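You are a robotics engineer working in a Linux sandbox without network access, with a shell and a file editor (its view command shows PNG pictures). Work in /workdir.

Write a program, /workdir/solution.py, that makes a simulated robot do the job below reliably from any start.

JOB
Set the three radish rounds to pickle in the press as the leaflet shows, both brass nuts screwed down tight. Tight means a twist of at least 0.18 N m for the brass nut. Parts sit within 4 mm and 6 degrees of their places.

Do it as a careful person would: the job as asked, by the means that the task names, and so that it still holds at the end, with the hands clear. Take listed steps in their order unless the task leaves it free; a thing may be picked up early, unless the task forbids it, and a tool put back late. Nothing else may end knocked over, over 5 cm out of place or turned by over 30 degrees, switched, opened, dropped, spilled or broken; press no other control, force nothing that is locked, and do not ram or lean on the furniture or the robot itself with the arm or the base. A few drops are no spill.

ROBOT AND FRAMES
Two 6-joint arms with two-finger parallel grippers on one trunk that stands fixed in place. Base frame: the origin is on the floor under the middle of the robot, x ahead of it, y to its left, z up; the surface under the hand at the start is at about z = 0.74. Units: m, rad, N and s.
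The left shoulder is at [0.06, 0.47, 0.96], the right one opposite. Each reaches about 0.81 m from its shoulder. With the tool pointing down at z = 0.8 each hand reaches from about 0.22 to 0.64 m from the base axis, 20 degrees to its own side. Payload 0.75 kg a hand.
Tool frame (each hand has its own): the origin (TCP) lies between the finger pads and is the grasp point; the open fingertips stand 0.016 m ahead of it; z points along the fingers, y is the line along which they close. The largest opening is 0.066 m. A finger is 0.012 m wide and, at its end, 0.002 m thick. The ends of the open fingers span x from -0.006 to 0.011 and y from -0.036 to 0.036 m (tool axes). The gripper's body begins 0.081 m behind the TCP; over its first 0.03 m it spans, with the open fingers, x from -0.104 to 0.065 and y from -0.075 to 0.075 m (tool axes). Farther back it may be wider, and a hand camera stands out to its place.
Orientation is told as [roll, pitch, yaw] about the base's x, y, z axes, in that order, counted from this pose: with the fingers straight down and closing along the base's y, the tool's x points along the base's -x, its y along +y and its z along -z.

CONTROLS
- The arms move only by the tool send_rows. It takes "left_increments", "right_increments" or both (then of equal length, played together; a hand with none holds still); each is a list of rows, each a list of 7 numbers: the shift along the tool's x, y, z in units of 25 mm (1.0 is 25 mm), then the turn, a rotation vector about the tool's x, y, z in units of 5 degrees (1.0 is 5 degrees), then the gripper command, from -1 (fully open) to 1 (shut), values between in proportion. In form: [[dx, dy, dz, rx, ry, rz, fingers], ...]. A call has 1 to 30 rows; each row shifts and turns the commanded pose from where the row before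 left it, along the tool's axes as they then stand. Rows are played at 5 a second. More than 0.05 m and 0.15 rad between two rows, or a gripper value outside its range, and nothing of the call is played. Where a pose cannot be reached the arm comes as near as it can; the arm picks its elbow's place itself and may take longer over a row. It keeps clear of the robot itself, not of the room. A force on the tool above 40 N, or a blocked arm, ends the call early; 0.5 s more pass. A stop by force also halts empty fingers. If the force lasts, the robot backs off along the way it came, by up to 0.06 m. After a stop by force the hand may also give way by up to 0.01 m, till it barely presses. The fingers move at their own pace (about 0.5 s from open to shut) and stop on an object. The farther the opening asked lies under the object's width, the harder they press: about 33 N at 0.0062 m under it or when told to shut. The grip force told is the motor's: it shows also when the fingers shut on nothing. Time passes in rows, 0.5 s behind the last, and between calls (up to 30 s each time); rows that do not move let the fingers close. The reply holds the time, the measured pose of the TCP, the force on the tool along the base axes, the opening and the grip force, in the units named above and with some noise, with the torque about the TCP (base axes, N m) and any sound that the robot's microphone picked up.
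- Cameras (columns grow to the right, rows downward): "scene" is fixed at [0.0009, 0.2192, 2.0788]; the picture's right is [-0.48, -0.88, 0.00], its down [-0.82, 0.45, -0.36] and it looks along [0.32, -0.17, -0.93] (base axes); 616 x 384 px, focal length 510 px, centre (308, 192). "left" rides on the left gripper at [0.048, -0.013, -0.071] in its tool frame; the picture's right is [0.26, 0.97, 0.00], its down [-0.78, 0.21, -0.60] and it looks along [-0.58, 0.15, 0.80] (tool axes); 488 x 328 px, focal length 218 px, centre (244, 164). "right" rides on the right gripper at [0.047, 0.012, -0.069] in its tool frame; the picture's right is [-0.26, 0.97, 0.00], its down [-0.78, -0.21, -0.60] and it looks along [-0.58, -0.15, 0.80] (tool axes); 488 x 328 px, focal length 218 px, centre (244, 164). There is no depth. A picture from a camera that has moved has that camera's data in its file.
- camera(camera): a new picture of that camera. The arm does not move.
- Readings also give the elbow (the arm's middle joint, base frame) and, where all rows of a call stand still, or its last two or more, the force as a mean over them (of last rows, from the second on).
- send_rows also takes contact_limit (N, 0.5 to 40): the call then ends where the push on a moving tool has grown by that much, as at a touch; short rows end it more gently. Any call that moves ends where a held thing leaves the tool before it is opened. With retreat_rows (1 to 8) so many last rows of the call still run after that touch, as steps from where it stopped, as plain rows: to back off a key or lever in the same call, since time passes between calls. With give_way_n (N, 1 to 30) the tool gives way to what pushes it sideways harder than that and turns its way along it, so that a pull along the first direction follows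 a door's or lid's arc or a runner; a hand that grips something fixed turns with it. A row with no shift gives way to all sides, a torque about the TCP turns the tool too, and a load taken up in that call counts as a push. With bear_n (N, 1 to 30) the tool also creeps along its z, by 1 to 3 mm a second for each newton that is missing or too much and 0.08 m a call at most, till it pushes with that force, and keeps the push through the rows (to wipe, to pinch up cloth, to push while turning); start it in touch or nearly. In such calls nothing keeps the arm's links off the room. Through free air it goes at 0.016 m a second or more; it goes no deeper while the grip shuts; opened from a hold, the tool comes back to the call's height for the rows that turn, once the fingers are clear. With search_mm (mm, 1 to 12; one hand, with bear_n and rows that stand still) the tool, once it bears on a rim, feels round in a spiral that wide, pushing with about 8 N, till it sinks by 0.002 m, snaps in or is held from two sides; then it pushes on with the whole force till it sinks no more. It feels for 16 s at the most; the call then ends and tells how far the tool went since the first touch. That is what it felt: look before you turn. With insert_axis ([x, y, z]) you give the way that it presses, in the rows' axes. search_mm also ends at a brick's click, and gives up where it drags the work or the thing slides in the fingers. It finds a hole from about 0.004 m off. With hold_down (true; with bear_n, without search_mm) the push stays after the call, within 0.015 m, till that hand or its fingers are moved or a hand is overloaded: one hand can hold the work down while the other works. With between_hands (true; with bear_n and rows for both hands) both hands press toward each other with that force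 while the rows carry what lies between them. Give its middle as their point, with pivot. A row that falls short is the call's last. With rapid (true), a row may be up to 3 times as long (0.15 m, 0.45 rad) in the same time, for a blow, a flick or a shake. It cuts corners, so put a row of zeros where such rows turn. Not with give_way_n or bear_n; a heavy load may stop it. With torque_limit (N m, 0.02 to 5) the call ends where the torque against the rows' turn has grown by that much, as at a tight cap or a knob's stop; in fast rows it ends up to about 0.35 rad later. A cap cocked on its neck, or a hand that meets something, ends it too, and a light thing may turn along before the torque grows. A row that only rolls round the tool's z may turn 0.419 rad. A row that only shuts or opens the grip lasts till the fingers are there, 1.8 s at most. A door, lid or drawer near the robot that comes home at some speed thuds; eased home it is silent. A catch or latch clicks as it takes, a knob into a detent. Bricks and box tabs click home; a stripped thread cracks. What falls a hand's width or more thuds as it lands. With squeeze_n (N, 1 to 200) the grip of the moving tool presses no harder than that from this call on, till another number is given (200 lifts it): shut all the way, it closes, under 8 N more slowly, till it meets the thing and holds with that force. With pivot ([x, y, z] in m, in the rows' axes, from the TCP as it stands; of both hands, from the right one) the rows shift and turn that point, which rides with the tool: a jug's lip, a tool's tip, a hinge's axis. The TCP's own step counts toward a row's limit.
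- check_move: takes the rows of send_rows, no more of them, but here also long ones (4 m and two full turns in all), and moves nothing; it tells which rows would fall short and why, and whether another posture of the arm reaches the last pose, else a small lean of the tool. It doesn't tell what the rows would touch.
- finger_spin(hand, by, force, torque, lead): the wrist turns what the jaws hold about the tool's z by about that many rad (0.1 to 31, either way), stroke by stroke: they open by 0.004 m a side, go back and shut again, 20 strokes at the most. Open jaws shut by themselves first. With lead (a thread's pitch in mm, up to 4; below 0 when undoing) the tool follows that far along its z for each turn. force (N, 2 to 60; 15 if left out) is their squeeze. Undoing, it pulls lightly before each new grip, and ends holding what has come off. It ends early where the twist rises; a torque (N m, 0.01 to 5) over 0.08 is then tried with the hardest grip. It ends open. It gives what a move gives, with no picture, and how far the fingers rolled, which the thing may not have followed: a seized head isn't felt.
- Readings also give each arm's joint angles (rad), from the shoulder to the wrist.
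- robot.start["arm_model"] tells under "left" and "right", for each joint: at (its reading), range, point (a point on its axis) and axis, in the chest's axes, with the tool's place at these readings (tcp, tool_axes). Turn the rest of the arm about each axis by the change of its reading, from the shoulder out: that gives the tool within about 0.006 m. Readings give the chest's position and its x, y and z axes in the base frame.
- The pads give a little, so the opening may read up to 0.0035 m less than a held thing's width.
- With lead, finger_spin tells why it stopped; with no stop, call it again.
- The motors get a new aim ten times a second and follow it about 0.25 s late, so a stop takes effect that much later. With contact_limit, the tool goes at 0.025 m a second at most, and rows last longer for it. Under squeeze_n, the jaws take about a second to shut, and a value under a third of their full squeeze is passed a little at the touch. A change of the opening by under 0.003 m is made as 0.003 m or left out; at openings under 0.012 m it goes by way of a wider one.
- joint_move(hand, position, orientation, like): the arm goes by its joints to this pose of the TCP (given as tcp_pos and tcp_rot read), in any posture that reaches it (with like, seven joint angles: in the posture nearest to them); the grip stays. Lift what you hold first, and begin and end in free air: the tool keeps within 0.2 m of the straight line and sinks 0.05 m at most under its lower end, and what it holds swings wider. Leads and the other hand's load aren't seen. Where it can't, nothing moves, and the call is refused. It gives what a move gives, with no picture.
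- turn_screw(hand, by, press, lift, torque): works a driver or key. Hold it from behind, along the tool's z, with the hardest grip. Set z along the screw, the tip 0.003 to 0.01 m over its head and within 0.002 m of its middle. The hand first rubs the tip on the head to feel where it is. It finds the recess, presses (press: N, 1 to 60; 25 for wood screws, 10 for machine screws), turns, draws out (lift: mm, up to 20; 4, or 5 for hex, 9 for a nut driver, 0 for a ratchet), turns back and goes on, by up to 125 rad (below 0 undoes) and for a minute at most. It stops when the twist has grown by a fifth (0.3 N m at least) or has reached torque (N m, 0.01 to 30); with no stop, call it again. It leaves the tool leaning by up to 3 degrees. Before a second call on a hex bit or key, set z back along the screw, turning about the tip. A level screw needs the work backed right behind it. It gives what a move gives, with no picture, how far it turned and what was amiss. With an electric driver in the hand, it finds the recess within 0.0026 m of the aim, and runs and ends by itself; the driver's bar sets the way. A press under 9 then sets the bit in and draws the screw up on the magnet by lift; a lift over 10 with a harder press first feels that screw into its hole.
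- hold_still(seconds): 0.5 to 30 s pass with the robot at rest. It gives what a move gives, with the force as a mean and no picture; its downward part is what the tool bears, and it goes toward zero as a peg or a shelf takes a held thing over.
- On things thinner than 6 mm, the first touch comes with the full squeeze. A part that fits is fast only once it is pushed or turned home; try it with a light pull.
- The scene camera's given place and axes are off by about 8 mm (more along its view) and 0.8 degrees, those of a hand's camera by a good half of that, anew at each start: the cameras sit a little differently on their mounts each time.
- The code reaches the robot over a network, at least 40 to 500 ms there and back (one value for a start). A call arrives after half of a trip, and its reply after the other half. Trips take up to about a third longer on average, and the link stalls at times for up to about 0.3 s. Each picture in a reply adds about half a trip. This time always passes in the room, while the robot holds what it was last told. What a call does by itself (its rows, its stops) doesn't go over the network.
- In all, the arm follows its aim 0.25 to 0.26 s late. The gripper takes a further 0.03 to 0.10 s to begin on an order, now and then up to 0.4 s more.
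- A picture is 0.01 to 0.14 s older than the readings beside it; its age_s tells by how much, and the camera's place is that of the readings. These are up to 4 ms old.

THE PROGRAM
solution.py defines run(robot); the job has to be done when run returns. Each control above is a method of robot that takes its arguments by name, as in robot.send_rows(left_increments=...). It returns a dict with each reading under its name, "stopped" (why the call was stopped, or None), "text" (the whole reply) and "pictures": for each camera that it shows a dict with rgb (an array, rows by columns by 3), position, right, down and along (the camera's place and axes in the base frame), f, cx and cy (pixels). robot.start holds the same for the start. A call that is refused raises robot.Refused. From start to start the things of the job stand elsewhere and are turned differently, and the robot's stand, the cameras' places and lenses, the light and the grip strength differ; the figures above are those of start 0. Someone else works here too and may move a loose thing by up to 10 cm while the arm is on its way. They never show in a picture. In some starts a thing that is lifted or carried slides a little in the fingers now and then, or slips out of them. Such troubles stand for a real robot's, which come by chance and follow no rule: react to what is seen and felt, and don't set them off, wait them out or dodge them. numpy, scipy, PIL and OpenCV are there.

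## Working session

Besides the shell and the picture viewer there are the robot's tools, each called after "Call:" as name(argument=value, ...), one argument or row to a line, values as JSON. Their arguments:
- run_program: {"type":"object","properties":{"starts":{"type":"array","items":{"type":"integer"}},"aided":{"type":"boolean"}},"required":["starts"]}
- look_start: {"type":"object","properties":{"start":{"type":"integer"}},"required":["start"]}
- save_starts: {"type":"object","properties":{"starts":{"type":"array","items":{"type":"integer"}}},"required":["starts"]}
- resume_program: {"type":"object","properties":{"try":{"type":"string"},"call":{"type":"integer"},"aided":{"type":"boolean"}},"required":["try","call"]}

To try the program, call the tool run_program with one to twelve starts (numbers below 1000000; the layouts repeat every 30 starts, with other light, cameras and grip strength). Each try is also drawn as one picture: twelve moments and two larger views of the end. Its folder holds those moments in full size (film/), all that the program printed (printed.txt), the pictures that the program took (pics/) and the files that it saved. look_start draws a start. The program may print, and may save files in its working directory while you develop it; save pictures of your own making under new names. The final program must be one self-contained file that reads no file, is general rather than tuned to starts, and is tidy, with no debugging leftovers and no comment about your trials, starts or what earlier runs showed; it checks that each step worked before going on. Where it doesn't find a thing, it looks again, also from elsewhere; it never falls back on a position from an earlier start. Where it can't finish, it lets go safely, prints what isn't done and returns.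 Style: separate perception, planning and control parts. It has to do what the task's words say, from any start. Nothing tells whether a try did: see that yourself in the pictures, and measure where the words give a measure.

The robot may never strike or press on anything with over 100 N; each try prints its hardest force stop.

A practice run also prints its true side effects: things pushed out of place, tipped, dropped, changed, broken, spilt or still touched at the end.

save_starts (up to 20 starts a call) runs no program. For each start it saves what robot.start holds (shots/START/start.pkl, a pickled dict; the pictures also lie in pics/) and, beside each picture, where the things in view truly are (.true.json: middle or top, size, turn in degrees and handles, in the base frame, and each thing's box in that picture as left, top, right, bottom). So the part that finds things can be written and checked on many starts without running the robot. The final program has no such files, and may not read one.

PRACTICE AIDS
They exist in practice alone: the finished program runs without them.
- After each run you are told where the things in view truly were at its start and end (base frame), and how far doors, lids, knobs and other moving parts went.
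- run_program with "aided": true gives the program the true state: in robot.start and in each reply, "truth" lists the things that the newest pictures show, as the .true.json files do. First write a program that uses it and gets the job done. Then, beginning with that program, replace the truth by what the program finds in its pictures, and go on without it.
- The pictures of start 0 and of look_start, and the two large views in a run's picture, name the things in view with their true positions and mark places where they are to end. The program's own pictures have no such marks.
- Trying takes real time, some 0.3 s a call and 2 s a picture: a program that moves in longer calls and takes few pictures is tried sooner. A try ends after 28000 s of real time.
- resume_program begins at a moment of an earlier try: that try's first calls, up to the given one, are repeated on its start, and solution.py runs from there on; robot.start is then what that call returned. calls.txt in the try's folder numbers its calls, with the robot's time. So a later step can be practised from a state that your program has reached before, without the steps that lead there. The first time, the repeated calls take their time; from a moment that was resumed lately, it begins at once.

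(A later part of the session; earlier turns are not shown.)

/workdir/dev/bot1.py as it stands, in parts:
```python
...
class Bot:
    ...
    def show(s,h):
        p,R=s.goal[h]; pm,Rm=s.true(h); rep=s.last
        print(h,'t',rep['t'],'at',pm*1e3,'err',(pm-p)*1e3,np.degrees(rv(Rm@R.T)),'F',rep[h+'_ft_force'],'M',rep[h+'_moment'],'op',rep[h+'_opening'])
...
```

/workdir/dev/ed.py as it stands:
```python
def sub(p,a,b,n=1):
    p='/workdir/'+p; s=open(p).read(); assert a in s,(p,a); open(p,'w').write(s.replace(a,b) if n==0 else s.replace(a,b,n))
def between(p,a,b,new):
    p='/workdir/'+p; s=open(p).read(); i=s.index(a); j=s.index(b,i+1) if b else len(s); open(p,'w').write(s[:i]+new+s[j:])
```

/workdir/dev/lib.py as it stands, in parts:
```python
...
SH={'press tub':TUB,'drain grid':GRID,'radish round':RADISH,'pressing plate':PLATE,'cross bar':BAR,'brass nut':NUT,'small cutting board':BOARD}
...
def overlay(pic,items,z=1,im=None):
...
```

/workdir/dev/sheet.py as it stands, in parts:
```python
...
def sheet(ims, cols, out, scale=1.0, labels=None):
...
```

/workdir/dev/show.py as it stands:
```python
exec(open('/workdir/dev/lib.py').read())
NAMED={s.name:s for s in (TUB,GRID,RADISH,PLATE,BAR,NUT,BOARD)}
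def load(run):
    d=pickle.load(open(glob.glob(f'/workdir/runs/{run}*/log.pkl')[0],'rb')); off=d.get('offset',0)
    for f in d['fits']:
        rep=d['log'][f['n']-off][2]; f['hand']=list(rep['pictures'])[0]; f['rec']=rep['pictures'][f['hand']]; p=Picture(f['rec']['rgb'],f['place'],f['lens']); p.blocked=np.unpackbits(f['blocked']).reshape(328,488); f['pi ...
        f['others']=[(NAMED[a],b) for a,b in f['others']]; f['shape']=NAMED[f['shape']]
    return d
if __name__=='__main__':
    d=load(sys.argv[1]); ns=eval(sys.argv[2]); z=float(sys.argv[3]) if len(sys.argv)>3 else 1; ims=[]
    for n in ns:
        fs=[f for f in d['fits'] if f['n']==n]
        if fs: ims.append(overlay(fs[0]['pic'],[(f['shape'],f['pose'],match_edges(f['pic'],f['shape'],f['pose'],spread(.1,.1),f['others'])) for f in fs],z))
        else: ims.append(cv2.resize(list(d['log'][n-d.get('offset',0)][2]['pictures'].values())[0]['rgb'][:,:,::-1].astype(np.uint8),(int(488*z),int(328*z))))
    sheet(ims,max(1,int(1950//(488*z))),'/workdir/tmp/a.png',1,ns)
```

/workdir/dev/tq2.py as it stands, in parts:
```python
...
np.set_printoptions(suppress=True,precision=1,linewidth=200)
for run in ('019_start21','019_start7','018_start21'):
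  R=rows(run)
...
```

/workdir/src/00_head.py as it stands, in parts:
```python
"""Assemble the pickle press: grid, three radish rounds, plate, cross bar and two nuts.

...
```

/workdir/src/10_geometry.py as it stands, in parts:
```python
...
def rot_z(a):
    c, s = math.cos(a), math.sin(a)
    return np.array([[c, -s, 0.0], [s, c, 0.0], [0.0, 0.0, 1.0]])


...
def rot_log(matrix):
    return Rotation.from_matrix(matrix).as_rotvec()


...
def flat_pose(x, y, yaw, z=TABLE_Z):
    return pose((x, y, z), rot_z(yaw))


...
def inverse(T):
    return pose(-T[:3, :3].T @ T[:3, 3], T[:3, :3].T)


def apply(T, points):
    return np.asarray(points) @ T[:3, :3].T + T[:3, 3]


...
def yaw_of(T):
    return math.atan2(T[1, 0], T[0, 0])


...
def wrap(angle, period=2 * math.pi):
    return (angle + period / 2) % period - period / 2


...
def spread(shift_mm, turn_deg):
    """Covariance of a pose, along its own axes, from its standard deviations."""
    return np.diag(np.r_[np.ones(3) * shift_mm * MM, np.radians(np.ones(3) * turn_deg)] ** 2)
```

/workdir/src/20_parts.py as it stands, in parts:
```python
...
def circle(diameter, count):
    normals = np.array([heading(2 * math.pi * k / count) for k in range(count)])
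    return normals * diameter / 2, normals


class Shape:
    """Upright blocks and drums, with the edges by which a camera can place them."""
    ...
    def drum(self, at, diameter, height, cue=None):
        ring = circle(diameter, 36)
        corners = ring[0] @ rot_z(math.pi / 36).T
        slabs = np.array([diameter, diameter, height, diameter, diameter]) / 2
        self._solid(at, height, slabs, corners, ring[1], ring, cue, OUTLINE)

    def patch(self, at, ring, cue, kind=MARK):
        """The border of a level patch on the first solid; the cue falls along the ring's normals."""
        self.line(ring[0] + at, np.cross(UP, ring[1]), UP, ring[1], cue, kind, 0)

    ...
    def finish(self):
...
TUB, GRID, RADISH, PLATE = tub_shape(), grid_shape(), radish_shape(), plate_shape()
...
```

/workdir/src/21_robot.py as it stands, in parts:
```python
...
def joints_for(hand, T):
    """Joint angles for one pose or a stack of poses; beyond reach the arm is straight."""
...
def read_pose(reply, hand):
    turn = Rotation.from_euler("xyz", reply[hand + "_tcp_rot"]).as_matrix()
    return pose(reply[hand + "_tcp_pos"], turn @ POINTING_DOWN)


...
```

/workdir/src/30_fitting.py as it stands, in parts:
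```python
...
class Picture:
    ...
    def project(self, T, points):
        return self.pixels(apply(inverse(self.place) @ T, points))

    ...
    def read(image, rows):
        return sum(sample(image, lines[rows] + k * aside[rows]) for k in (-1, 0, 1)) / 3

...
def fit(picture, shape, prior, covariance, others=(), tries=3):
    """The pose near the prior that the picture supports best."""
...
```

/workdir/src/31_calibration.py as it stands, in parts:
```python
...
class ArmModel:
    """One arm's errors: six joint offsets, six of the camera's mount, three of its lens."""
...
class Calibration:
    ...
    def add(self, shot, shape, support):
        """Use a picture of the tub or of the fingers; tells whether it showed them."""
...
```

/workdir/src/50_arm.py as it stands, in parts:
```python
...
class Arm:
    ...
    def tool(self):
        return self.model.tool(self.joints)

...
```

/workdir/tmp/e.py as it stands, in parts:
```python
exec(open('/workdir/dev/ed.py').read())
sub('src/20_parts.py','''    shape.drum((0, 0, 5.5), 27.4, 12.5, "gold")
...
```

```bash
cd /workdir; cat src/30_fitting.py; grep -h "fit nut" runs/032_start[12]/dev.txt runs/031*/dev.txt | awk '{print $5,$NF}' | tr '\n' ' '
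```

```text
# ======================================================================================
# Perception: fitting a shape to the edges in a picture
# ======================================================================================

NEAR = 0.2
Matches = namedtuple("Matches", "index pixel normal worth crease tried")
Sighting = namedtuple("Sighting", "pose support count matches")


def sample(image, pixels):
    pixels = pixels.astype(np.float32)
    return cv2.remap(image, pixels[..., 0], pixels[..., 1], cv2.INTER_LINEAR,
                     borderMode=cv2.BORDER_REPLICATE)


class Picture:
    """A picture with the place and lens of its camera."""

    def __init__(self, rgb, place, lens):
        self.rgb = np.asarray(rgb, np.float32)
        self.place, self.lens = place, np.array(lens, float)
        self.blocked = np.zeros(self.rgb.shape[:2], np.uint8)
        self.blocked[:2], self.blocked[-2:], self.blocked[:, :2], self.blocked[:, -2:] = 1, 1, 1, 1
        self._logs, self._cues = cv2.split(np.log(self.rgb + 8)), {}

    def cue(self, name):
        if name not in self._cues:
            self._cues[name] = CUES[name](*self._logs)
        return self._cues[name]

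    def pixels(self, points):
        """Pixels of points that are given along the camera's axes."""
        return points[..., :2] / np.maximum(points[..., 2:], 0.002) * self.lens[0] + self.lens[1:]

    def project(self, T, points):
        return self.pixels(apply(inverse(self.place) @ T, points))

    def block(self, T, hulls, margin):
        """Leave out the part of the picture that these convex hulls cover."""
        for hull in hulls:
            outline = cv2.convexHull(np.clip(self.project(T, hull), -9000, 9000).astype(np.int32))
            cv2.fillConvexPoly(self.blocked, outline, 1)
            cv2.polylines(self.blocked, [outline], True, 1, 2 * margin)

    def is_clear(self, pixels):
        return sample(self.blocked, pixels.reshape(1, -1, 2)).reshape(pixels.shape[:-1]) == 0


def crossings(shape, origin, targets):
    """Where rays from origin (0) through targets (1) enter and leave each solid."""
    start = (origin - shape.centres) @ SLAB_AXES.T
    pace = ((targets - origin) @ SLAB_AXES.T)[:, None] + 1e-12
    first, second = (-shape.slabs - start) / pace, (shape.slabs - start) / pace
    return np.minimum(first, second).max(2), np.maximum(first, second).min(2)


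def visible_edges(picture, shape, T, others):
    """Indices of the edge points that the picture should show, and which of them are creases.

    A crease has the thing itself on both sides.
    """
    view = inverse(T) @ picture.place
    eye = view[:3, 3]
    sight = unit(eye - shape.point)
    facing, other = (shape.face * sight).sum(1), (shape.other * sight).sum(1)
    creases = (shape.kind == CORNER) & (np.minimum(facing, other) > 0.08)
    seen = np.where(shape.kind <= OUTLINE, facing * other < 0, facing > 0.15) | creases
    depth = (shape.point - eye) @ view[:3, 2]
    seen &= (depth > 0.02) & ((depth < NEAR) | (shape.kind != FINE_MARK))
    index = np.flatnonzero(seen & picture.is_clear(picture.project(T, shape.point)))
    if len(shape.centres) and len(index):
        enter, leave = crossings(shape, eye, shape.point[index] + 0.0005 * shape.face[index])
        hits = (enter < leave) & (leave > 0) & (np.arange(len(shape.centres)) != shape.solid[index, None])
        creases[index] |= hits.any(1) & (shape.kind[index] <= OUTLINE)
        index = index[~(hits & (enter < 0.99)).any(1)]
    index = index[~creases[index] | (depth[index] < 2 * NEAR)]
    for other_shape, other_pose in others:
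        relative = inverse(other_pose) @ T
        enter, leave = crossings(other_shape, apply(relative, eye),
                                 apply(relative, shape.point[index]))
        index = index[~((enter < leave) & (leave > 0) & (enter < 0.97)).any(1)]
    return index, creases[index]


def telling_edges(picture, shape, T, others):
    index, creases = visible_edges(picture, shape, T, others)
    return index[~creases]


def edge_frames(picture, shape, T, index):
    """Pixels of edge points, and the directions in which they lead off the thing."""
    points = shape.point[index]
    pixels = picture.project(T, points)
    along = unit(picture.project(T, points + 1e-4 * shape.tangent[index]) - pixels)
    outward = shape.other[index] + shape.face[index] * (shape.kind[index, None] <= OUTLINE)
    normals = along[:, ::-1] * [-1, 1]
    flip = ((picture.project(T, points + 1e-4 * outward) - pixels) * normals).sum(1) < 0
    return pixels, np.where(flip[:, None], -normals, normals)


def edge_jacobian(picture, T, points, normals):
    """How far edge points move across their edges (pixels) when T is nudged."""
    relative = inverse(picture.place) @ T
    seen = apply(relative, points)
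    depth = np.maximum(seen[:, 2:], 0.002)
    pull = np.c_[normals, -(normals * seen[:, :2]).sum(1, keepdims=True) / depth]
    pull = pull * picture.lens[0] / depth @ relative[:3, :3]
    return np.c_[pull, np.cross(points, pull)]


def smoothed(profiles, sigma):
    return cv2.GaussianBlur(profiles, (int(sigma * 6) | 1, 1), sigma, borderType=cv2.BORDER_REPLICATE)


def edge_profiles(picture, shape, index, pixels, normals, steps):
    """Along a line across each edge point: its cue's strength, plain contrast, and the colours."""
    lines = pixels[:, None] + steps[:, None] * normals[:, None]
    aside = (normals[:, ::-1] * [-1.2, 1.2])[:, None]

    def read(image, rows):
        return sum(sample(image, lines[rows] + k * aside[rows]) for k in (-1, 0, 1)) / 3

    def fall(values):
        return -5 * np.gradient(smoothed(values, 1.6), axis=1)

    ridges, strength = shape.kind[index, None] == RIDGE, np.zeros(lines.shape[:2], np.float32)
    for cue in np.unique(shape.cue[index]):
        rows = shape.cue[index] == cue
        values = read(picture.cue(CUE_NAMES[cue]), rows)
        strength[rows] = np.where(ridges[rows], 2 * (smoothed(values, 2.5) - smoothed(values, 7)), fall(values))
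    colours = read(picture.rgb, slice(None))
    contrast = np.linalg.norm(fall(np.log(colours + 20)), axis=2)
    clear = cv2.dilate(sample(picture.blocked, lines), np.ones((1, 5), np.uint8)) == 0
    return strength * clear, contrast * clear, colours


def peak_merits(strength, least, offsets):
    """Peaks of the profiles, the strong and the near ones first; offsets are in standard deviations."""
    peaks = (strength >= np.roll(strength, 1, 1)) & (strength >= np.roll(strength, -1, 1))
    peaks &= (strength > least) & (np.abs(offsets) <= 2.5)
    return peaks * np.sqrt(np.abs(strength)) * np.exp(-0.25 * offsets ** 2)


def match_edges(picture, shape, T, covariance, others):
    """Look across each visible edge point, as far as the pose is in doubt, for its edge.

    Where glare or shade hides the thing's colour, any sharp edge will do, but is worth less.
    """
    index, creases = visible_edges(picture, shape, T, others)
    if not len(index):
        return Matches(index, np.zeros((0, 2)), np.zeros((0, 2)), np.zeros(0), creases, 0)
    pixels, normals = edge_frames(picture, shape, T, index)
    J = edge_jacobian(picture, T, shape.point[index], normals)
    doubt = np.clip(np.sqrt(((J @ covariance) * J).sum(1)), 1.0, 12.0)[:, None]
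    half = int(5 * doubt.max()) + 10
    steps = np.arange(-half, half + 1) * 0.5
    strength, contrast, colours = edge_profiles(picture, shape, index, pixels, normals, steps)
    merit = peak_merits(strength, 0.07, steps / doubt)
    typical = merit.any(1) & ~creases
    contrast *= creases[:, None] | (strength > -0.07) & (shape.kind[index, None] != RIDGE)
    merit = np.where(typical[:, None], merit, peak_merits(contrast, 0.18, steps / doubt))
    rows = np.flatnonzero(merit.any(1))
    around = (rows[:, None], merit[rows].argmax(1)[:, None] + np.arange(-4, 5))
    # A step lies where the colour changes fastest, a ridge where the cue is strongest.
    colours, strength = colours[around], strength[around]
    jump = colours[:, -2:].mean(1) - colours[:, :2].mean(1)
    change = np.gradient((colours * jump[:, None]).sum(2), axis=1)
    weights = np.where(shape.kind[index[rows], None] == RIDGE, strength, change)
    weights = np.maximum(weights - 0.3 * weights.max(1, keepdims=True), 1e-6)
    offsets = (weights * steps[around[1]]).sum(1) / weights.sum(1)
    found = pixels[rows] + offsets[:, None] * normals[rows]
    tried = np.where(shape.cue[index] == CUE_NAMES.index("mirror"), 0.5, 1.0)[~creases].sum()
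    return Matches(index[rows], found, normals[rows], np.where(typical[rows], 1.0, 0.6), creases[rows], tried)


def misfit(picture, shape, T, matches):
    gaps = picture.project(T, shape.point[matches.index]) - matches.pixel
    return (gaps * matches.normal).sum(1)


def refine(picture, shape, T, prior, covariance, others, doubt):
    """Pull T onto the edges, with a search that narrows from doubt down to a pixel."""
    stiffness = np.linalg.inv(covariance)
    for share in (1.0, 0.6, 0.35, 0.2, 0.1, 0.03, 0.0):
        matches = match_edges(picture, shape, T, doubt * share ** 2, others)
        points = shape.point[matches.index]
        for _ in range(3):
            J = edge_jacobian(picture, T, points, matches.normal)
            gaps = misfit(picture, shape, T, matches)
            scale = 0.6 + 0.7 * share * np.sqrt(((J @ doubt) * J).sum(1)).clip(0, 12)
            weights = matches.worth ** 2 / (scale ** 2 + gaps ** 2)
            information = J.T @ (J * weights[:, None])
            pull = J.T @ (weights * gaps) + stiffness @ difference(prior, T)
            T = nudged(T, -np.linalg.solve(information + stiffness, pull))
    worth = matches.worth * (np.abs(misfit(picture, shape, T, matches)) < 1.3)
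    return Sighting(T, worth[~matches.crease].sum() / max(matches.tried, 1), worth.sum(), matches)


def likely_poses(picture, shape, prior, covariance, others, keep):
    """Among many poses drawn round the prior, those under which most edges show."""
    index = telling_edges(picture, shape, prior, others)
    if len(index) < 8:
        return []
    index = index[::1 + len(index) // 90]
    _, normals = edge_frames(picture, shape, prior, index)
    steps = np.random.default_rng(0).multivariate_normal(np.zeros(6), covariance, 4000) * 1.2
    turns = Rotation.from_rotvec(steps[:, 3:]).as_matrix()
    pixels = picture.project(prior, shape.point[index] @ turns.transpose(0, 2, 1) + steps[:, None, :3])
    scores = np.zeros(pixels.shape[:2])
    for cue, kind in set(zip(shape.cue[index], shape.kind[index] == RIDGE)):
        columns = (shape.cue[index] == cue) & ((shape.kind[index] == RIDGE) == kind)
        image = cv2.GaussianBlur(picture.cue(CUE_NAMES[cue]), (0, 0), 2.5)
        at, across = pixels[:, columns], 4 * normals[columns]
        inner, outer = sample(image, at - across), sample(image, at + across)
        rise = 4 * (sample(image, at) - (inner + outer) / 2) if kind else inner - outer
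        scores[:, columns] = np.clip(rise, -0.1, 0.2)
    totals = (scores * (sample(picture.blocked, pixels) == 0)).sum(1)
    chosen = []
    for k in np.argsort(-totals)[:200]:
        if len(chosen) < keep and all(np.abs(pixels[k] - pixels[j]).mean() > 4 for j in chosen):
            chosen.append(k)
    return [nudged(prior, steps[k]) for k in chosen]


def fit(picture, shape, prior, covariance, others=(), tries=3):
    """The pose near the prior that the picture supports best."""
    sightings = [refine(picture, shape, prior, prior, covariance, others, covariance)]
    for T in likely_poses(picture, shape, prior, covariance, others, tries):
        sightings.append(refine(picture, shape, T, prior, covariance, others, covariance / 6))

    def merit(sighting):
        step = difference(prior, sighting.pose)
        return sighting.count * (0.5 + sighting.support) - step @ np.linalg.solve(covariance, step)

    return max(sightings, key=merit)
0.89/55 1.9/0 0.89/55 2.6/0 0.90/40 1.9/1 0.95/42 1.7/1 0.92/40 0.1/2 0.98/43 0.4/2 0.98/43 0.5/2 0.90/56 1.5/0 0.91/56 4.9/0 0.78/49 3.3/0 0.91/38 1.8/0 0.91/38 1.4/0 0.82/34 1.3/1 0.89/38 1.5/1 0.83/36 0.1/1 0.81/34 0.3/2 0.82/34 0.7/2 0.71/32 11.2/2 0.80/33 0.3/1 0.82/34 0.2/1 0.67/31 12.7/1 0.61/38 2.0/0 0.82/51 5.6/0 0.76/47 3.8/0 0.81/40 2.5/0 0.80/41 2.9/0 0.73/35 1.1/1 0.56/30 2.2/1 0.59/32 8.2/1 0.80/38 0.5/2 0.59/31 1.0/2 0.62/34 11.4/2 0.81/39 0.5/2 0.58/31 1.8/2 0.65/36 10.6/2 0.87/54 5.5/0 0.95/59 1.9/0 0.89/55 2.0/0 0.71/36 2.3/0 0.71/37 3.5/0 0.62/31 0.3/2 0.74/36 2.3/2 0.68/35 3.3/2 0.89/55 1.7/0 0.98/61 2.0/0 0.93/58 1.4/0 0.90/44 1.3/0 0.88/45 1.4/0 0.79/39 0.7/1 0.79/39 0.8/1 0.82/42 1.4/1 0.82/40 0.4/1 0.80/41 0.8/1 0.67/41 14.7/1 0.82/40 0.3/1 0.85/43 0.3/1 0.56/33 7.1/1 0.73/45 4.4/0 0.76/47 5.5/0 0.79/49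 4.7/0 0.88/42 2.2/1 0.67/36 10.5/1 0.88/42 0.6/3 0.90/42 1.5/3 0.62/34 10.7/3 0.78/38 1.0/2 0.78/37 1.7/2 0.68/37 14.6/2 0.74/36 0.9/2 0.78/37 1.6/2 0.57/31 12.1/2 0.81/50 6.1/0 0.85/53 0.7/0 0.89/55 0.9/0 0.85/41 0.8/1 0.86/41 1.2/1 0.72/35 0.3/1 0.78/38 2.1/1 0.75/37 2.3/1 0.74/35 0.4/1 0.81/39 1.3/1 0.74/36 1.7/1 0.82/39 0.2/1 0.84/41 1.7/1 0.81/40 1.7/1 0.67/42 6.0/0 0.89/55 1.7/0 0.76/47 3.8/0 0.59/29 4.0/0 0.68/35 9.8/0 0.64/32 0.1/9 0.68/34 1.8/9 0.66/33 2.3/9 0.84/52 1.2/0 0.92/57 2.2/0 0.92/57 1.9/0 0.93/43 1.1/0 0.87/40 0.8/1 0.87/40 0.5/1 0.67/36 4.6/1 0.83/38 0.6/1 0.76/37 0.4/1 0.69/37 11.9/1 0.81/37 0.5/1 0.79/36 0.7/1 0.65/34 11.1/1 0.80/50 0.9/0 
```

```bash
cd /workdir; cat > dev/refit.py <<'E'
exec(open('/workdir/dev/show.py').read().split("if __name__")[0])
INV={v.name:k for k,v in SH.items()}
def err(f,T):
    tr=[t for t in f['truth'] or [] if t['name']==INV[f['shape'].name]]
    if not tr: return None,None
    c=apply(T,[0,0,f['shape'].corners[:,2].max()/2]); t=min(tr,key=lambda t:np.linalg.norm(c-t['centre'])); return (c-t['centre'])*1e3,t
def cases(runs,name):
    out=[]
    for run in runs:
        d=load(run); seen=set()
        base=np.median([e for f in d['fits'] if f['shape'] in(TUB,GRID,PLATE) for e in [err(f,f['pose'])[0]] if e is not None],axis=0)
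        for f in d['fits']:
            if f['shape'].name==name and f['n'] not in seen and err(f,f['pose'])[1] and (err(f,f['pose'])[1].get('tilt') or 0)<4 and np.linalg.norm(err(f,f['pose'])[0])<20:
                seen.add(f['n']); f['base']=base; f['run']=run; out.append(f)
    return out
E
cat > tmp/r1.py <<'E'
exec(open('/workdir/dev/refit.py').read())
C=cases(['019_start21','019_start7','020','032_start0','032_start1','032_start2'],'radish round'); print(len(C))
def mk(cue,top=44.4,dia=46,z0=0,h=22):
    s=Shape("radish round",0); s.drum((0,0,z0),dia,h,cue); s.patch((0,0,22),circle(top,48),"white"); return s.finish()
rng=np.random.default_rng(0)
for label,s in (('old',None),('top',mk(None)),('mirror',mk('mirror',z0=.5,h=19)),('white',mk('white',z0=.5,h=19))):
    E=[];S=[]
    for f in C:
        if s is None: T=f['pose']; sp=1
        else:
            e,t=err(f,f['pose']); p=flat_pose(*(np.array(t['centre'][:2])+f['base'][:2]/1e3+rng.normal(size=2)*.002),0,t['centre'][2]-.011+f['base'][2]/1e3)
            r=fit(f['pic'],s,p,spread(np.array([4,4,2.5]),.3),f['others']); T=r.pose; sp=r.support
        E.append(err(f,T)[0]-f['base']); S.append(sp)
    E=np.array(E); h=np.linalg.norm(E[:,:2],axis=1); print(label,'xy rms',np.sqrt((h**2).mean()).round(2),'max',np.sort(h)[-4:],'z',E[:,2].mean().round(2),E[:,2].std().round(2),np.abs(E[:,2]).max().round(1),'support',np.percentile(S,[0,10,50]))
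    print('   ',[(f['run'][-2:],f['n'],e.round(1).tolist()) for f,e in zip(C,E) if f['run'][-1]=='2' and f['n'] in(302,304,312)])
E
python tmp/r1.py
```

```text
90
old xy rms 2.38 max [5.35 5.67 5.76 5.9 ] z 0.23 1.85 6.6 support [1. 1. 1.]
    [('t2', 302, [1.5, -0.7, 1.9]), ('t2', 304, [1.7, -0.4, 1.3]), ('t2', 312, [0.8, 0.2, -1.0])]
top xy rms 2.6 max [6.05 6.21 6.22 7.18] z 0.28 1.82 6.4 support [0.34 0.78 0.98]
    [('t2', 302, [1.0, -1.5, 2.0]), ('t2', 304, [1.2, -1.4, 1.2]), ('t2', 312, [0.9, -1.2, 1.1])]
mirror xy rms 2.45 max [4.94 5.92 6.08 7.14] z 0.03 1.62 5.4 support [0.34 0.69 0.92]
    [('t2', 302, [1.0, -1.3, 1.6]), ('t2', 304, [1.1, -1.1, 0.8]), ('t2', 312, [0.8, -1.1, 0.9])]
white xy rms 2.12 max [4.66 4.81 4.84 4.84] z -0.51 1.69 9.9 support [0.5  0.67 0.88]
    [('t2', 302, [0.8, -0.6, 0.3]), ('t2', 304, [0.8, -0.5, -0.3]), ('t2', 312, [0.4, 0.3, -0.8])]
```

```bash
cd /workdir; python - <<'E'
exec(open('/workdir/dev/ed.py').read())
between('dev/refit.py','        base=np.median','        for f in d[\'fits\']:\n            if f[\'shape\'].name==name','''        ref=[(f['pose'][:2,3],e,math.radians(wrap(math.degrees(yaw_of(f['pose']))-t['yaw'],180))) for f in d['fits'] if f['shape'] in(TUB,GRID,PLATE) for e,t in [err(f,f['pose'])] if e is not None and np.linalg.norm(e)<20]
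        w=np.median([r[2] for r in ref]); rot=lambda p:np.r_[-w*(p[1]),w*(p[0]-.48),0]*1e3; b0=np.median([e-rot(p) for p,e,_ in ref],axis=0)
''')
sub('dev/refit.py',"f['base']=base","f['base']=b0+rot(f['pose'][:2,3])")
E
cat >> tmp/r1.py <<'E'
    print('   worst',[(f['run'][-7:],f['n'],e.round(1).tolist(),round(sp,2)) for f,e,sp in sorted(zip(C,E,S),key=lambda x:-np.linalg.norm(x[1]))[:5]])
E
python tmp/r1.py
```

```text
90
old xy rms 2.65 max [6.03 6.24 6.24 7.36] z 0.24 1.85 6.6 support [1. 1. 1.]
    [('t2', 302, [1.2, 0.5, 1.9]), ('t2', 304, [1.4, 0.8, 1.3]), ('t2', 312, [0.6, 1.4, -0.9])]
   worst [('_start1', 190, [-7.0, 2.4, 2.8], 1), ('020', 265, [1.7, 0.1, 6.6], 1), ('_start1', 152, [-5.8, -1.6, 1.6], 1), ('_start1', 154, [-5.8, -2.2, 0.2], 1), ('_start1', 192, [-5.9, 2.1, 0.2], 1)]
top xy rms 2.87 max [6.72 6.9  7.02 7.21] z 0.17 2.11 8.9 support [0.51 0.76 0.98]
    [('t2', 302, [0.7, -0.3, 2.1]), ('t2', 304, [0.9, -0.2, 1.2]), ('t2', 312, [0.6, -0.0, 1.1])]
   worst [('_start1', 233, [-1.7, 5.7, -8.9], np.float64(0.73)), ('start21', 204, [-2.4, 1.5, -6.9], np.float64(0.51)), ('_start1', 190, [-6.5, 2.6, 2.1], np.float64(1.0)), ('_start1', 165, [0.9, 7.2, 0.3], np.float64(0.62)), ('_start1', 192, [-6.6, 2.0, 1.2], np.float64(0.96))]
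mirror xy rms 2.62 max [6.06 6.54 6.67 6.88] z -0.03 1.67 5.4 support [0.39 0.71 0.92]
    [('t2', 302, [0.7, -0.1, 1.6]), ('t2', 304, [0.8, 0.1, 0.8]), ('t2', 312, [0.5, 0.1, 1.0])]
   worst [('_start1', 190, [-6.4, 2.6, 1.8], np.float64(0.95)), ('_start1', 165, [1.8, 5.8, -3.4], np.float64(0.39)), ('_start1', 192, [-6.4, 2.0, 0.9], np.float64(0.95)), ('_start1', 154, [-6.2, -2.2, 0.6], np.float64(0.87)), ('_start1', 152, [-5.7, -1.5, 1.4], np.float64(0.95))]
white xy rms 2.45 max [5.36 6.17 6.4  6.6 ] z -0.58 1.82 9.5 support [0.38 0.68 0.88]
    [('t2', 302, [0.5, 0.6, 0.3]), ('t2', 304, [0.5, 0.7, -0.3]), ('t2', 312, [0.1, 1.5, -0.8])]
   worst [('_start1', 165, [-2.7, -1.6, -9.5], np.float64(0.63)), ('_start1', 190, [-6.1, 2.6, 1.3], np.float64(0.89)), ('_start7', 188, [-3.1, 1.3, -5.7], np.float64(0.43)), ('_start1', 192, [-6.1, 2.0, 0.5], np.float64(0.86)), ('start21', 204, [-2.0, 1.7, -5.7], np.float64(0.38))]
```

```bash
cd /workdir; cat > tmp/r2.py <<'E'
exec(open('/workdir/tmp/r1.py').read().split('for label')[0])
s=mk('white',z0=.5,h=19); ims=[]; lab=[]
for f in C:
    if (f['run'][-2:],f['n']) in (('t1',165),('t1',233),('21',204),('t7',188),('20',265),('t2',312),('t1',190),('t1',152)):
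        e,t=err(f,f['pose']); p=flat_pose(*f['pose'][:2,3],0,f['pose'][2,3]); r=fit(f['pic'],s,p,spread(np.array([4,4,2.5]),.3),f['others'])
        im=overlay(f['pic'],[(s,r.pose,r.matches)],2); c=(f['pic'].project(r.pose,np.array([[0,0,.011]]))[0]*2).astype(int).clip(160,[816,496]); ims.append(im[c[1]-160:c[1]+160,c[0]-160:c[0]+160].copy()); lab.append(f"{f['run'][-2:]} {f['n']} {r.support:.2f}")
sheet(ims,4,'tmp/a.png',1,lab)
E
python tmp/r2.py
```

```text
90
```

View /workdir/tmp/a.png

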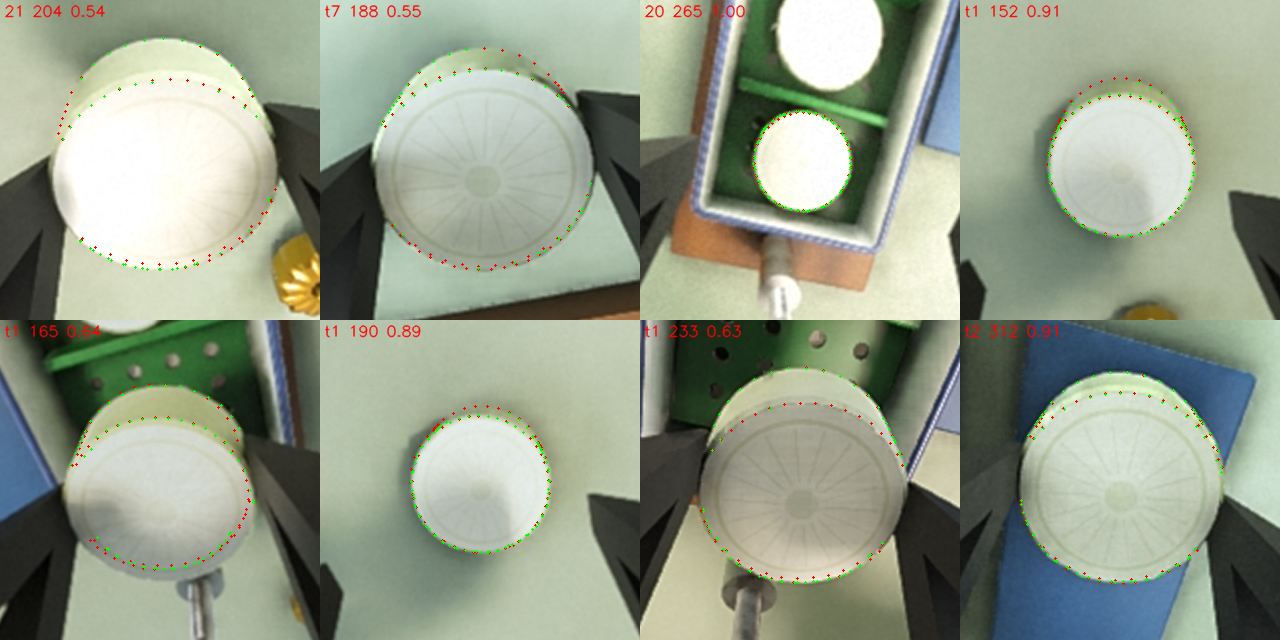

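```bash
cd /workdir; python dev/trace.py 032_start2 95 104 | cut -c1-150; python dev/trace.py 032_start2 145 169 | cut -c1-150; python dev/show.py 032_start2 "[92,97,148]" 1.3
```

```text
95 l 2 daim [  3 -14  13  -3 -21   8] dq [  0   0  10  -2 -21   5] lag [ -1 -26  -7  -5  -2   7] [475.1  19.2 839.8] F [ 1 -3  0] 
96 l 2 daim [ 0  0 -6 -1  1  2] dq [-1  1 -3  1  6 -1] lag [  0 -26  -9  -7  -7  10] [475.2  19.8 840. ] F [-1  1 -1] 
98 l 2 daim [ 0  1 -3  4  2  1] dq [ 1  1 -3 -2 -3  9] lag [ -1 -27  -8  -1  -2   2] [475.8  18.4 840.7] F [ 2 -1 -1] 
99 l 2 daim [ 1  1 -3 -2  7 -7] dq [-1 -2  6  0 -1 -1] lag [  0 -24 -17  -3   7  -5] [475.3  19.5 839.7] F [ 1 -2 -1] 
100 l 4 daim [  1  31 -12  -5  -1  13] dq [  0  26 -29  -1  20   3] lag [  1 -19   0  -6 -14   5] [476.5  19.6 832.9] F [-2  4  0] 
101 l 4 daim [  0  11  17  -4 -18   8] dq [  0   1   5 -10 -21   5] lag [  0  -9  12  -1 -11   8] [478.7  17.6 832.1] F [-1 -1  9] 
102 l 2 daim [ -1 -17 -24  -3  12  -7] dq [ 1 -1  7 -2 -6  1] lag [ -2 -25 -20  -2   7  -1] [477.9  17.8 830.3] F [ 1 -2 -1] 
103 l 24 daim [ -3  -5  17  -6 -19  11] dq [-1  2 -2 -6 -7  3] lag [ -4 -32  -1  -2  -5   7] [479.6  17.2 830. ] F [ 4 -5  0] 
104 l 2 daim [  3   7 -11  -2   6  -7] dq [ 0  0 -3  1  9  0] lag [ -1 -26  -9  -4  -7   1] [479.3  18.1 830.4] F [-2  3 -1] 
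145 l 2 daim [  3 -15  16   3 -22   5] dq [  0   1  20  -1 -21  10] lag [  1 -27 -11   0   2   4] [473.3  19.7 838. ] F [ 2 -3 -2] 
146 l 2 daim [  0   1 -16   3   5  -9] dq [ 0  0 -2 -1  3  1] lag [  0 -26 -25   5   4  -6] [473.2  19.8 838.2] F [ 0  2 -2] 
147 l 2 daim [ 0  0 -4  0  2  0] dq [ 0 -1 -5  1  3  1] lag [  0 -25 -24   5   4  -7] [473.8  19.1 840.6] F [-2  2 -1] 
149 l 4 daim [  0  27  -1   0 -10   7] dq [  0  11  -3   6 -10  -1] lag [  1  -9 -22  -2   4   1] [473.5  17.4 834.8] F [-3  5  0] 
150 l 4 daim [  0  11  17  -6 -16  12] dq [  0  13   1  -4 -14  13] lag [  1 -10  -5  -4   2  -1] [474.   16.6 827.8] F [-2  3  3] 
151 l 4 daim [  0  12   5  -4 -15   8] dq [  0   6   3  -1 -14   6] lag [ 1 -5 -3 -7  0  1] [474.4  15.4 823.6] F [-2  1  3] 
152 l 4 daim [  0  12   4  -4 -15   8] dq [  0   8  11  -5 -28  15] lag [  1  -1 -10  -7  13  -6] [474.7  14.2 816.4] F [-1  0  5] 
153 l 2 daim [  0 -25  -6   8 -11   5] dq [ 0  0 -1  2  2  2] lag [  1 -26 -15  -1   0  -3] [474.6  14.4 816.4] F [-1  2  2] 
154 l 24 daim [ -4  -3   8  -3 -10  12] dq [  3   1  -3   2 -15   9] lag [ -7 -31  -5  -5   5  -1] [474.4  10.  816.9] F [ 3 -4  0] 
155 l 2 daim [  7   5 -11   6  -3   0] dq [-1  0 -1  6  1 -2] lag [  1 -26 -15  -5   1   1] [474.3  10.  816.9] F [0 2 2] 
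156 l 4 daim [ -2  23   9 -11  27 -23] dq [ -1   1   1  -7  20 -19] lag [ 0 -4 -7 -9  9 -3] [473.9  14.7 815.5] F [-2  1  3] 
157 l 4 daim [  0  13   3  -4 -15  15] dq [ 1 17 -5 -5 -7 11] lag [-1 -8  1 -9  1  1] [474.2  14.4 807.4] F [-4  4  4] 
158 l 3 daim [ 0  5  1 -2 -6 -4] dq [ 0  0  4 -3 -8  6] lag [ 0 -3 -2 -7  4 -9] [474.6  14.3 806.3] F [-2  1  5] 
159 l 2 daim [  1 -23 -14   8  -2   7] dq [ 0  1 -8  4  7  0] lag [  0 -26  -8  -3  -5  -1] [474.7  13.4 808.1] F [-1  2  2] 
160 l 24 daim [-4 -3  0  0 -5  9] dq [  2   6 -10   7 -13   7] lag [ -5 -35   2 -10   3   2] [475.1   8.3 807.9] F [ 2 -5  0] 
161 l 2 daim [  6   9 -18  12  -1  -3] dq [ 0 -2  4 -3 -4  4] lag [  0 -24 -20   4   6  -5] [475.1   8.4 808. ] F [-2  2  2] 
162 l 4 daim [ -6  13  31 -19  12 -16] dq [ -2  -4  29 -17  -4  -1] lag [ -4  -7 -17   2  22 -20] [474.   15.7 802. ] F [ 3 -3  6] 
163 l 2 daim [  5 -19   2   0 -20  19] dq [-1  0 -4  6  4 -2] lag [  1 -26 -12  -5  -2   1] [474.1  15.7 802.5] F [ 0 -1  2] 
164 l 2 daim [ -1   0  -4   2  19 -21] dq [ 1  0 -7  0 11 -9] lag [  0 -26  -8  -2   6 -12] [474.3  15.8 804.2] F [0 0 1] 
165 l 2 daim [ 0  0 -6  1 12 -5] dq [ 0 -1 -1 -1  6 -3] lag [  0 -25 -13   0  12 -14] [474.2  16.7 804.9] F [0 0 0] 
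166 l 2 daim [ 0 -1 12 -4 -7  1] dq [0 0 0 0 1 0] lag [  0 -25  -1  -3   3 -13] [474.2  16.9 805.1] F [ 0 -4  1] 
167 l 3 daim [ 0 20  0 -2 -4  5] dq [ 0  1  0  0 -1  0] lag [ 0 -6 -1 -5  0 -9] [474.2  16.9 804.7] F [-1  1  3] 
168 l 3 daim [  0  10   2  -3 -11   9] dq [ 0  4  2 -1 -8  1] lag [ 0  0 -2 -7 -3 -1] [474.   16.6 801.8] F [-3  4  8] 
169 l 2 daim [  0 -26 -10   7   9  -7] dq [-2  0 -5  7  5 -9] lag [  2 -26  -6  -7   0   1] [474.2  16.5 802.6] F [-2  2  0] 
```

View /workdir/tmp/a.png

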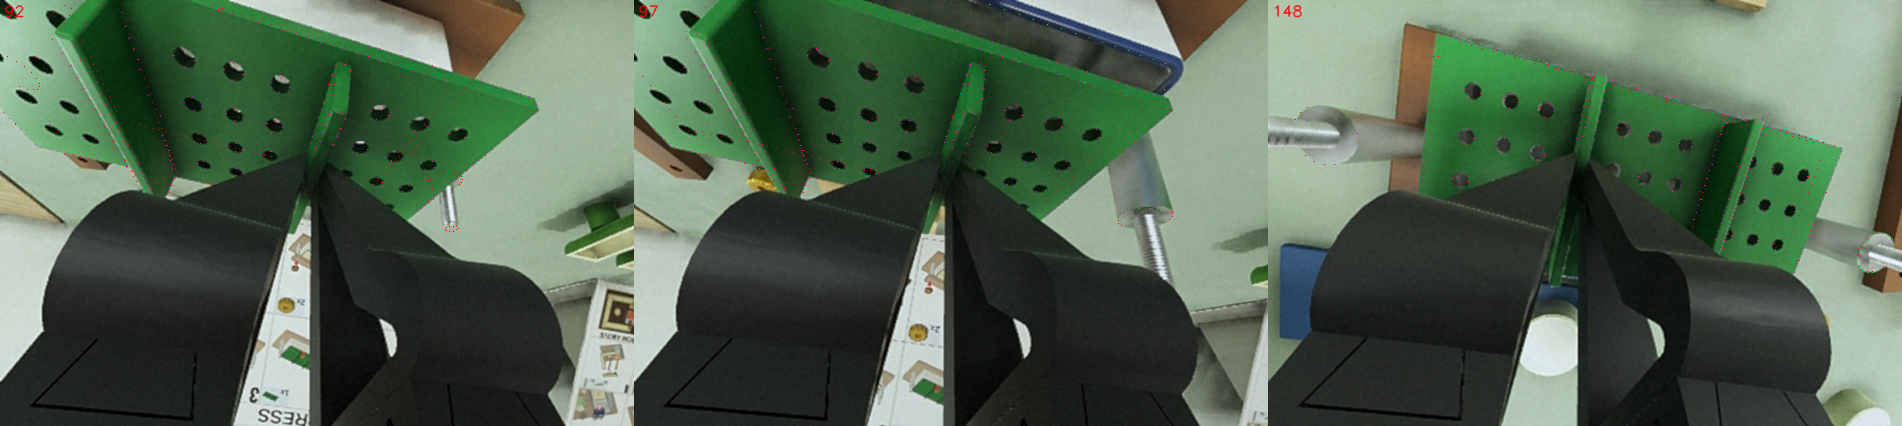

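```bash
cd /workdir; cat > dev/geo.py <<'E'
exec(open('/workdir/dev/show.py').read().split("if __name__")[0])
run,hand,n0,a,b=sys.argv[1],sys.argv[2],*map(int,sys.argv[3:6])
d=load(run); off=d.get('offset',0); m=ArmModel(hand); m.errors=d['errors'][hand]
fs=[f for f in d['fits'] if f['n']==n0]; tub=[f for f in fs if f['shape'] is TUB][-1]['pose']; f=fs[0]
hold=inverse(f['place']@inverse(m.mount))@f['pose']; print('hold',hold[:3,3]*1e3)
for n in range(a,b+1):
    name,kw,rep=d['log'][n-off]
    if name=='camera':
        print(n,[(t['name'][:9],t['centre'],t['yaw'],t.get('tilt')) for t in rep.get('truth',[]) if t['name'] in('press tub',) or SH.get(t['name']) is f['shape']]); continue
    T=inverse(tub)@m.tool(joints_for(hand,read_pose(rep,hand))); L=T@hold; R=L[:3,:3]@rot_z(math.pi*(L[0,0]<0))
    print(n,'tcp',(T[:3,3]*1e3).round(1),'load',(L[:3,3]*1e3).round(1),np.degrees(rot_log(R)).round(1),'F',(tub[:3,:3].T@rep[hand+'_ft_force']).round(),'M',(tub[:3,:3].T@rep[hand+'_moment']).round(2))
E
python dev/geo.py 032_start2 left 148 147 174;  python dev/geo.py 032_start2 left 97 97 114
```

```text
hold [-8.11 27.69 25.73]
147 tcp [29.   3.  99.3] load [ 0.8 -0.5 73. ] [-0.3  0.1  0.1] F [ 2.  2. -1.] M [-0.07  0.01 -0.02]
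148 [('press tub', [0.478, -0.012, 0.799], -91.0, 0), ('drain gri', [0.479, -0.012, 0.827], -91.0, 0)]
149 tcp [27.3  3.3 93.4] load [-1.   0.  67.2] [-0.   0.4 -0.1] F [5. 3. 0.] M [-0.01 -0.07  0.  ]
150 tcp [26.5  2.8 86.4] load [-1.9 -0.7 60.3] [-0.1  0.6  0.2] F [3. 2. 3.] M [ 0.03  0.32 -0.06]
151 tcp [25.3  2.3 82.3] load [-3.2 -1.2 56.4] [-0.2  1.   0.2] F [1. 2. 3.] M [0.04 0.28 0.05]
152 tcp [24.  2. 75.] load [-4.7 -1.6 49.5] [-0.4  1.6  0.3] F [-0.  1.  5.] M [0.15 0.38 0.09]
153 tcp [24.2  2.1 75. ] load [-4.5 -1.6 49.5] [-0.3  1.6  0.5] F [2. 1. 2.] M [-0.1   0.2  -0.06]
154 tcp [19.8  2.3 75.6] load [-9.4 -1.6 50.6] [-0.6  2.7  0.5] F [-4. -3.  1.] M [-0.03  0.25  0.09]
155 tcp [19.8  2.4 75.5] load [-9.5 -1.4 50.6] [-0.4  2.8  0.6] F [ 2. -0.  1.] M [-0.12  0.21  0.09]
156 tcp [24.4  2.8 74.2] load [-4.1 -0.5 48.3] [-0.2  1.1 -0. ] F [1. 2. 3.] M [-0.17  0.43  0.02]
157 tcp [24.1  2.5 66.1] load [-4.4 -1.  40.2] [-0.2  1.   0.2] F [4. 4. 4.] M [-0.1   0.5  -0.02]
158 tcp [24.   2.1 65. ] load [-4.6 -1.5 39.2] [-0.3  1.2  0.3] F [1. 2. 5.] M [0.15 0.34 0.13]
159 tcp [23.1  2.  66.8] load [-5.5 -1.6 41.1] [-0.2  1.4  0.5] F [2. 1. 2.] M [-0.01  0.16  0.13]
160 tcp [18.   1.6 66.6] load [-11.1  -2.2  41.5] [-0.3  2.6  0.7] F [-5. -2.  1.] M [ 0.16  0.32 -0.04]
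161 tcp [18.1  1.6 66.7] load [-11.1  -2.3  41.6] [-0.5  2.7  0.7] F [2. 2. 2.] M [-0.08  0.29 -0.01]
162 tcp [25.4  2.7 60.7] load [-3.2 -1.  34.9] [-0.5  1.2  0.3] F [-3. -3.  6.] M [0.14 0.35 0.09]
163 tcp [25.4  2.6 61.2] load [-3.2 -1.  35.4] [-0.2  1.3  0.5] F [-1.  0.  2.] M [-0.08  0.18  0.07]
164 tcp [25.5  2.4 62.9] load [-2.9 -1.1 37. ] [-0.2  0.9  0.3] F [0. 0. 1.] M [-0.08  0.43  0.12]
165 tcp [26.4  2.5 63.5] load [-1.9 -1.  37.4] [-0.2  0.5  0.2] F [-0. -0.  0.] M [-0.07  0.32  0.11]
166 tcp [26.6  2.5 63.7] load [-1.6 -1.  37.6] [-0.2  0.5  0.3] F [-4. -0.  1.] M [0.02 0.31 0.08]
167 tcp [26.6  2.5 63.3] load [-1.6 -1.  37.2] [-0.2  0.5  0.3] F [1. 1. 3.] M [-0.08  0.28  0.15]
168 tcp [26.3  2.7 60.4] load [-2.  -0.7 34.3] [-0.2  0.5  0.1] F [5. 3. 8.] M [0.14 0.28 0.08]
169 tcp [26.2  2.4 61.3] load [-2.1 -0.8 35.2] [0.1 0.5 0. ] F [ 2.  2. -0.] M [-0.08  0.32  0.1 ]
170 tcp [26.2  2.4 61.8] load [-2.1 -0.8 35.7] [0.1 0.5 0. ] F [2. 1. 0.] M [-0.05  0.32  0.1 ]
171 tcp [ 26.7   2.8 118.2] load [-1.4 -0.1 91.8] [ 0.6  0.1 -0.2] F [-0. -1. -3.] M [-0.01  0.02  0.01]
172 tcp [251.6   1.1 173.2] load [223.6  -2.4 146.8] [-0.  -0.1  0.4] F [-2. -4. -1.] M [ 0.04 -0.04  0.01]
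173 tcp [254.4   1.2  57.4] load [226.3  -2.4  31.1] [-0.5  0.   0. ] F [ 0. -1.  0.] M [ 0.01 -0.06  0.  ]
174 [('press tub', [0.478, -0.012, 0.799], -91.0, 0), ('drain gri', [0.484, 0.214, 0.784], -91.0, 1)]
hold [  9.39 -28.15  25.17]
97 [('press tub', [0.478, -0.012, 0.799], -91.0, 0), ('drain gri', [0.479, -0.011, 0.827], -91.0, 0)]
98 tcp [ 27.2   1.6 100.7] load [-1.4 -0.6 74.4] [-0.3  0.7 -0.1] F [-1. -2. -1.] M [ 0.03 -0.03 -0.01]
99 tcp [28.3  2.1 99.8] load [-0.2  0.  73.3] [-0.2  0.5 -0.2] F [-2. -1. -1.] M [0.03 0.04 0.01]
100 tcp [28.3  0.8 92.9] load [ 0.2 -1.4 66.1] [ 0.2 -0.2  0.4] F [4. 2. 0.] M [ 0.02 -0.02 -0.02]
101 tcp [26.3 -1.3 92.2] load [-2.  -3.7 65.6] [-0.6  0.3  0. ] F [-1.  1.  9.] M [-0.23 -0.14  0.06]
102 tcp [26.5 -0.5 90.4] load [-1.8 -2.8 63.8] [-0.6  0.3 -0.1] F [-1. -1. -1.] M [-0.06  0.03  0.01]
103 tcp [25.9 -2.2 90.1] load [-2.5 -4.7 63.6] [-1.   0.4 -0.2] F [-5. -4.  0.] M [-0.06 -0.13 -0.04]
104 tcp [26.8 -1.9 90.5] load [-1.5 -4.4 63.9] [-0.9  0.2 -0. ] F [ 3.  2. -1.] M [-0.    0.02  0.02]
105 tcp [27.4 -1.3 89.5] load [-0.8 -3.7 62.8] [-0.9  0.1 -0.3] F [1. 1. 5.] M [-0.29  0.02 -0.11]
106 tcp [28.6 -0.6 90. ] load [ 0.5 -3.  63.2] [-0.6 -0.2 -0. ] F [ 3.  2. -2.] M [0.04 0.02 0.04]
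107 tcp [27.5 -0.8 89.3] load [-0.7 -3.  62.6] [-0.9  0.1 -0.5] F [-5. -4. -1.] M [-0.09 -0.06 -0.04]
108 tcp [28.  -0.7 89.3] load [-0.2 -3.  62.6] [-0.9 -0.1 -0.4] F [ 1.  1. -2.] M [-0.02  0.06 -0.  ]
109 tcp [28.  -0.2 87. ] load [-0.3 -2.5 60.4] [-0.9  0.2 -0.5] F [-2. -1.  8.] M [-0.3  -0.16 -0.04]
110 tcp [28.  -0.1 87.1] load [-0.2 -2.4 60.5] [-1.   0.1 -0.5] F [-4. -3.  0.] M [-0.01  0.02 -0.05]
111 tcp [28.6 -0.1 87.1] load [ 0.4 -2.4 60.4] [-0.9 -0.1 -0.5] F [-0.  1. -0.] M [-0.03  0.07 -0.05]
112 tcp [ 28.    0.3 144.7] load [ -0.   -1.8 117.7] [-0.7 -0.5 -0.5] F [-0. -1. -2.] M [-0.04  0.05  0.03]
113 tcp [ 224.8 -121.9   61. ] load [ 196.6 -124.1   34.2] [-0.  -0.1  0.2] F [0. 1. 1.] M [ 0.04 -0.05 -0.01]
114 [('press tub', [0.478, -0.012, 0.799], -91.0, 0), ('drain gri', [0.606, 0.184, 0.787], -90.0, 8)]
```

```bash
cd /workdir; cat > tmp/m1.py <<'E'
import pickle,re,glob,numpy as np
for run in ['019_start21','019_start7','020_start21','022_start21','032_start0','032_start1','032_start2','032_start3']:
    d=pickle.load(open(f'runs/{run}/log.pkl','rb')); off=d.get('offset',0); M=[];F=[]; cur=''; big=[]
    for l in open(f'runs/{run}/dev.txt'):
        if 'CARRY' in l or 'SLIDE' in l or 'DRAG' in l: cur=l.split()[3][:4]
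        m=re.match(r'\[(\d+) \d+s\]\s+descend (\w) (\d+) .* (True|False)',l)
        if m and m[4]=='False':
            n,h,k=int(m[1]),{'l':'left','r':'right'}[m[2]],int(m[3])
            for i in range(n-k+1,n+1):
                r=d['log'][i-off][2]; M.append(np.hypot(*r[h+'_moment'][:2])); F.append(r[h+'_ft_force'][2])
                if M[-1]>.15: big.append((i,cur,round(M[-1],2),F[-1]))
    print(run,len(M),'M',np.percentile(M,[50,90,97,100]).round(2),'Fz',np.percentile(F,[0,50,90,97,100]).round(1),big)
E
python tmp/m1.py
```

```text
019_start21 37 M [0.05 0.08 0.09 0.1 ] Fz [-0.7  0.8  1.3  1.5  1.9] []
019_start7 41 M [0.05 0.09 0.09 0.11] Fz [-0.1  0.9  1.5  2.   2. ] []
020_start21 28 M [0.05 0.2  0.25 0.26] Fz [-0.7  0.9  1.4  1.9  2.8] [(312, 'plat', np.float64(0.21), 2.8), (313, 'plat', np.float64(0.2), 1.4), (314, 'plat', np.float64(0.25), 1.1), (315, 'plat', np.float64(0.26), 1.0)]
022_start21 15 M [0.04 0.08 0.1  0.11] Fz [-0.1  1.   1.7  1.8  1.9] []
032_start0 33 M [0.07 0.1  0.12 0.19] Fz [-0.2  1.1  2.   2.5  4.4] [(139, 'radi', np.float64(0.19), 4.4)]
032_start1 76 M [0.05 0.08 0.1  0.16] Fz [-1.5  0.8  1.4  1.7  2.6] [(401, 'bar', np.float64(0.16), 0.2)]
032_start2 88 M [0.05 0.08 0.09 0.15] Fz [-2.5  0.8  1.6  1.8  2.5] []
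032_start3 9 M [0.04 0.06 0.07 0.07] Fz [-0.1  0.9  1.3  1.3  1.3] []
```

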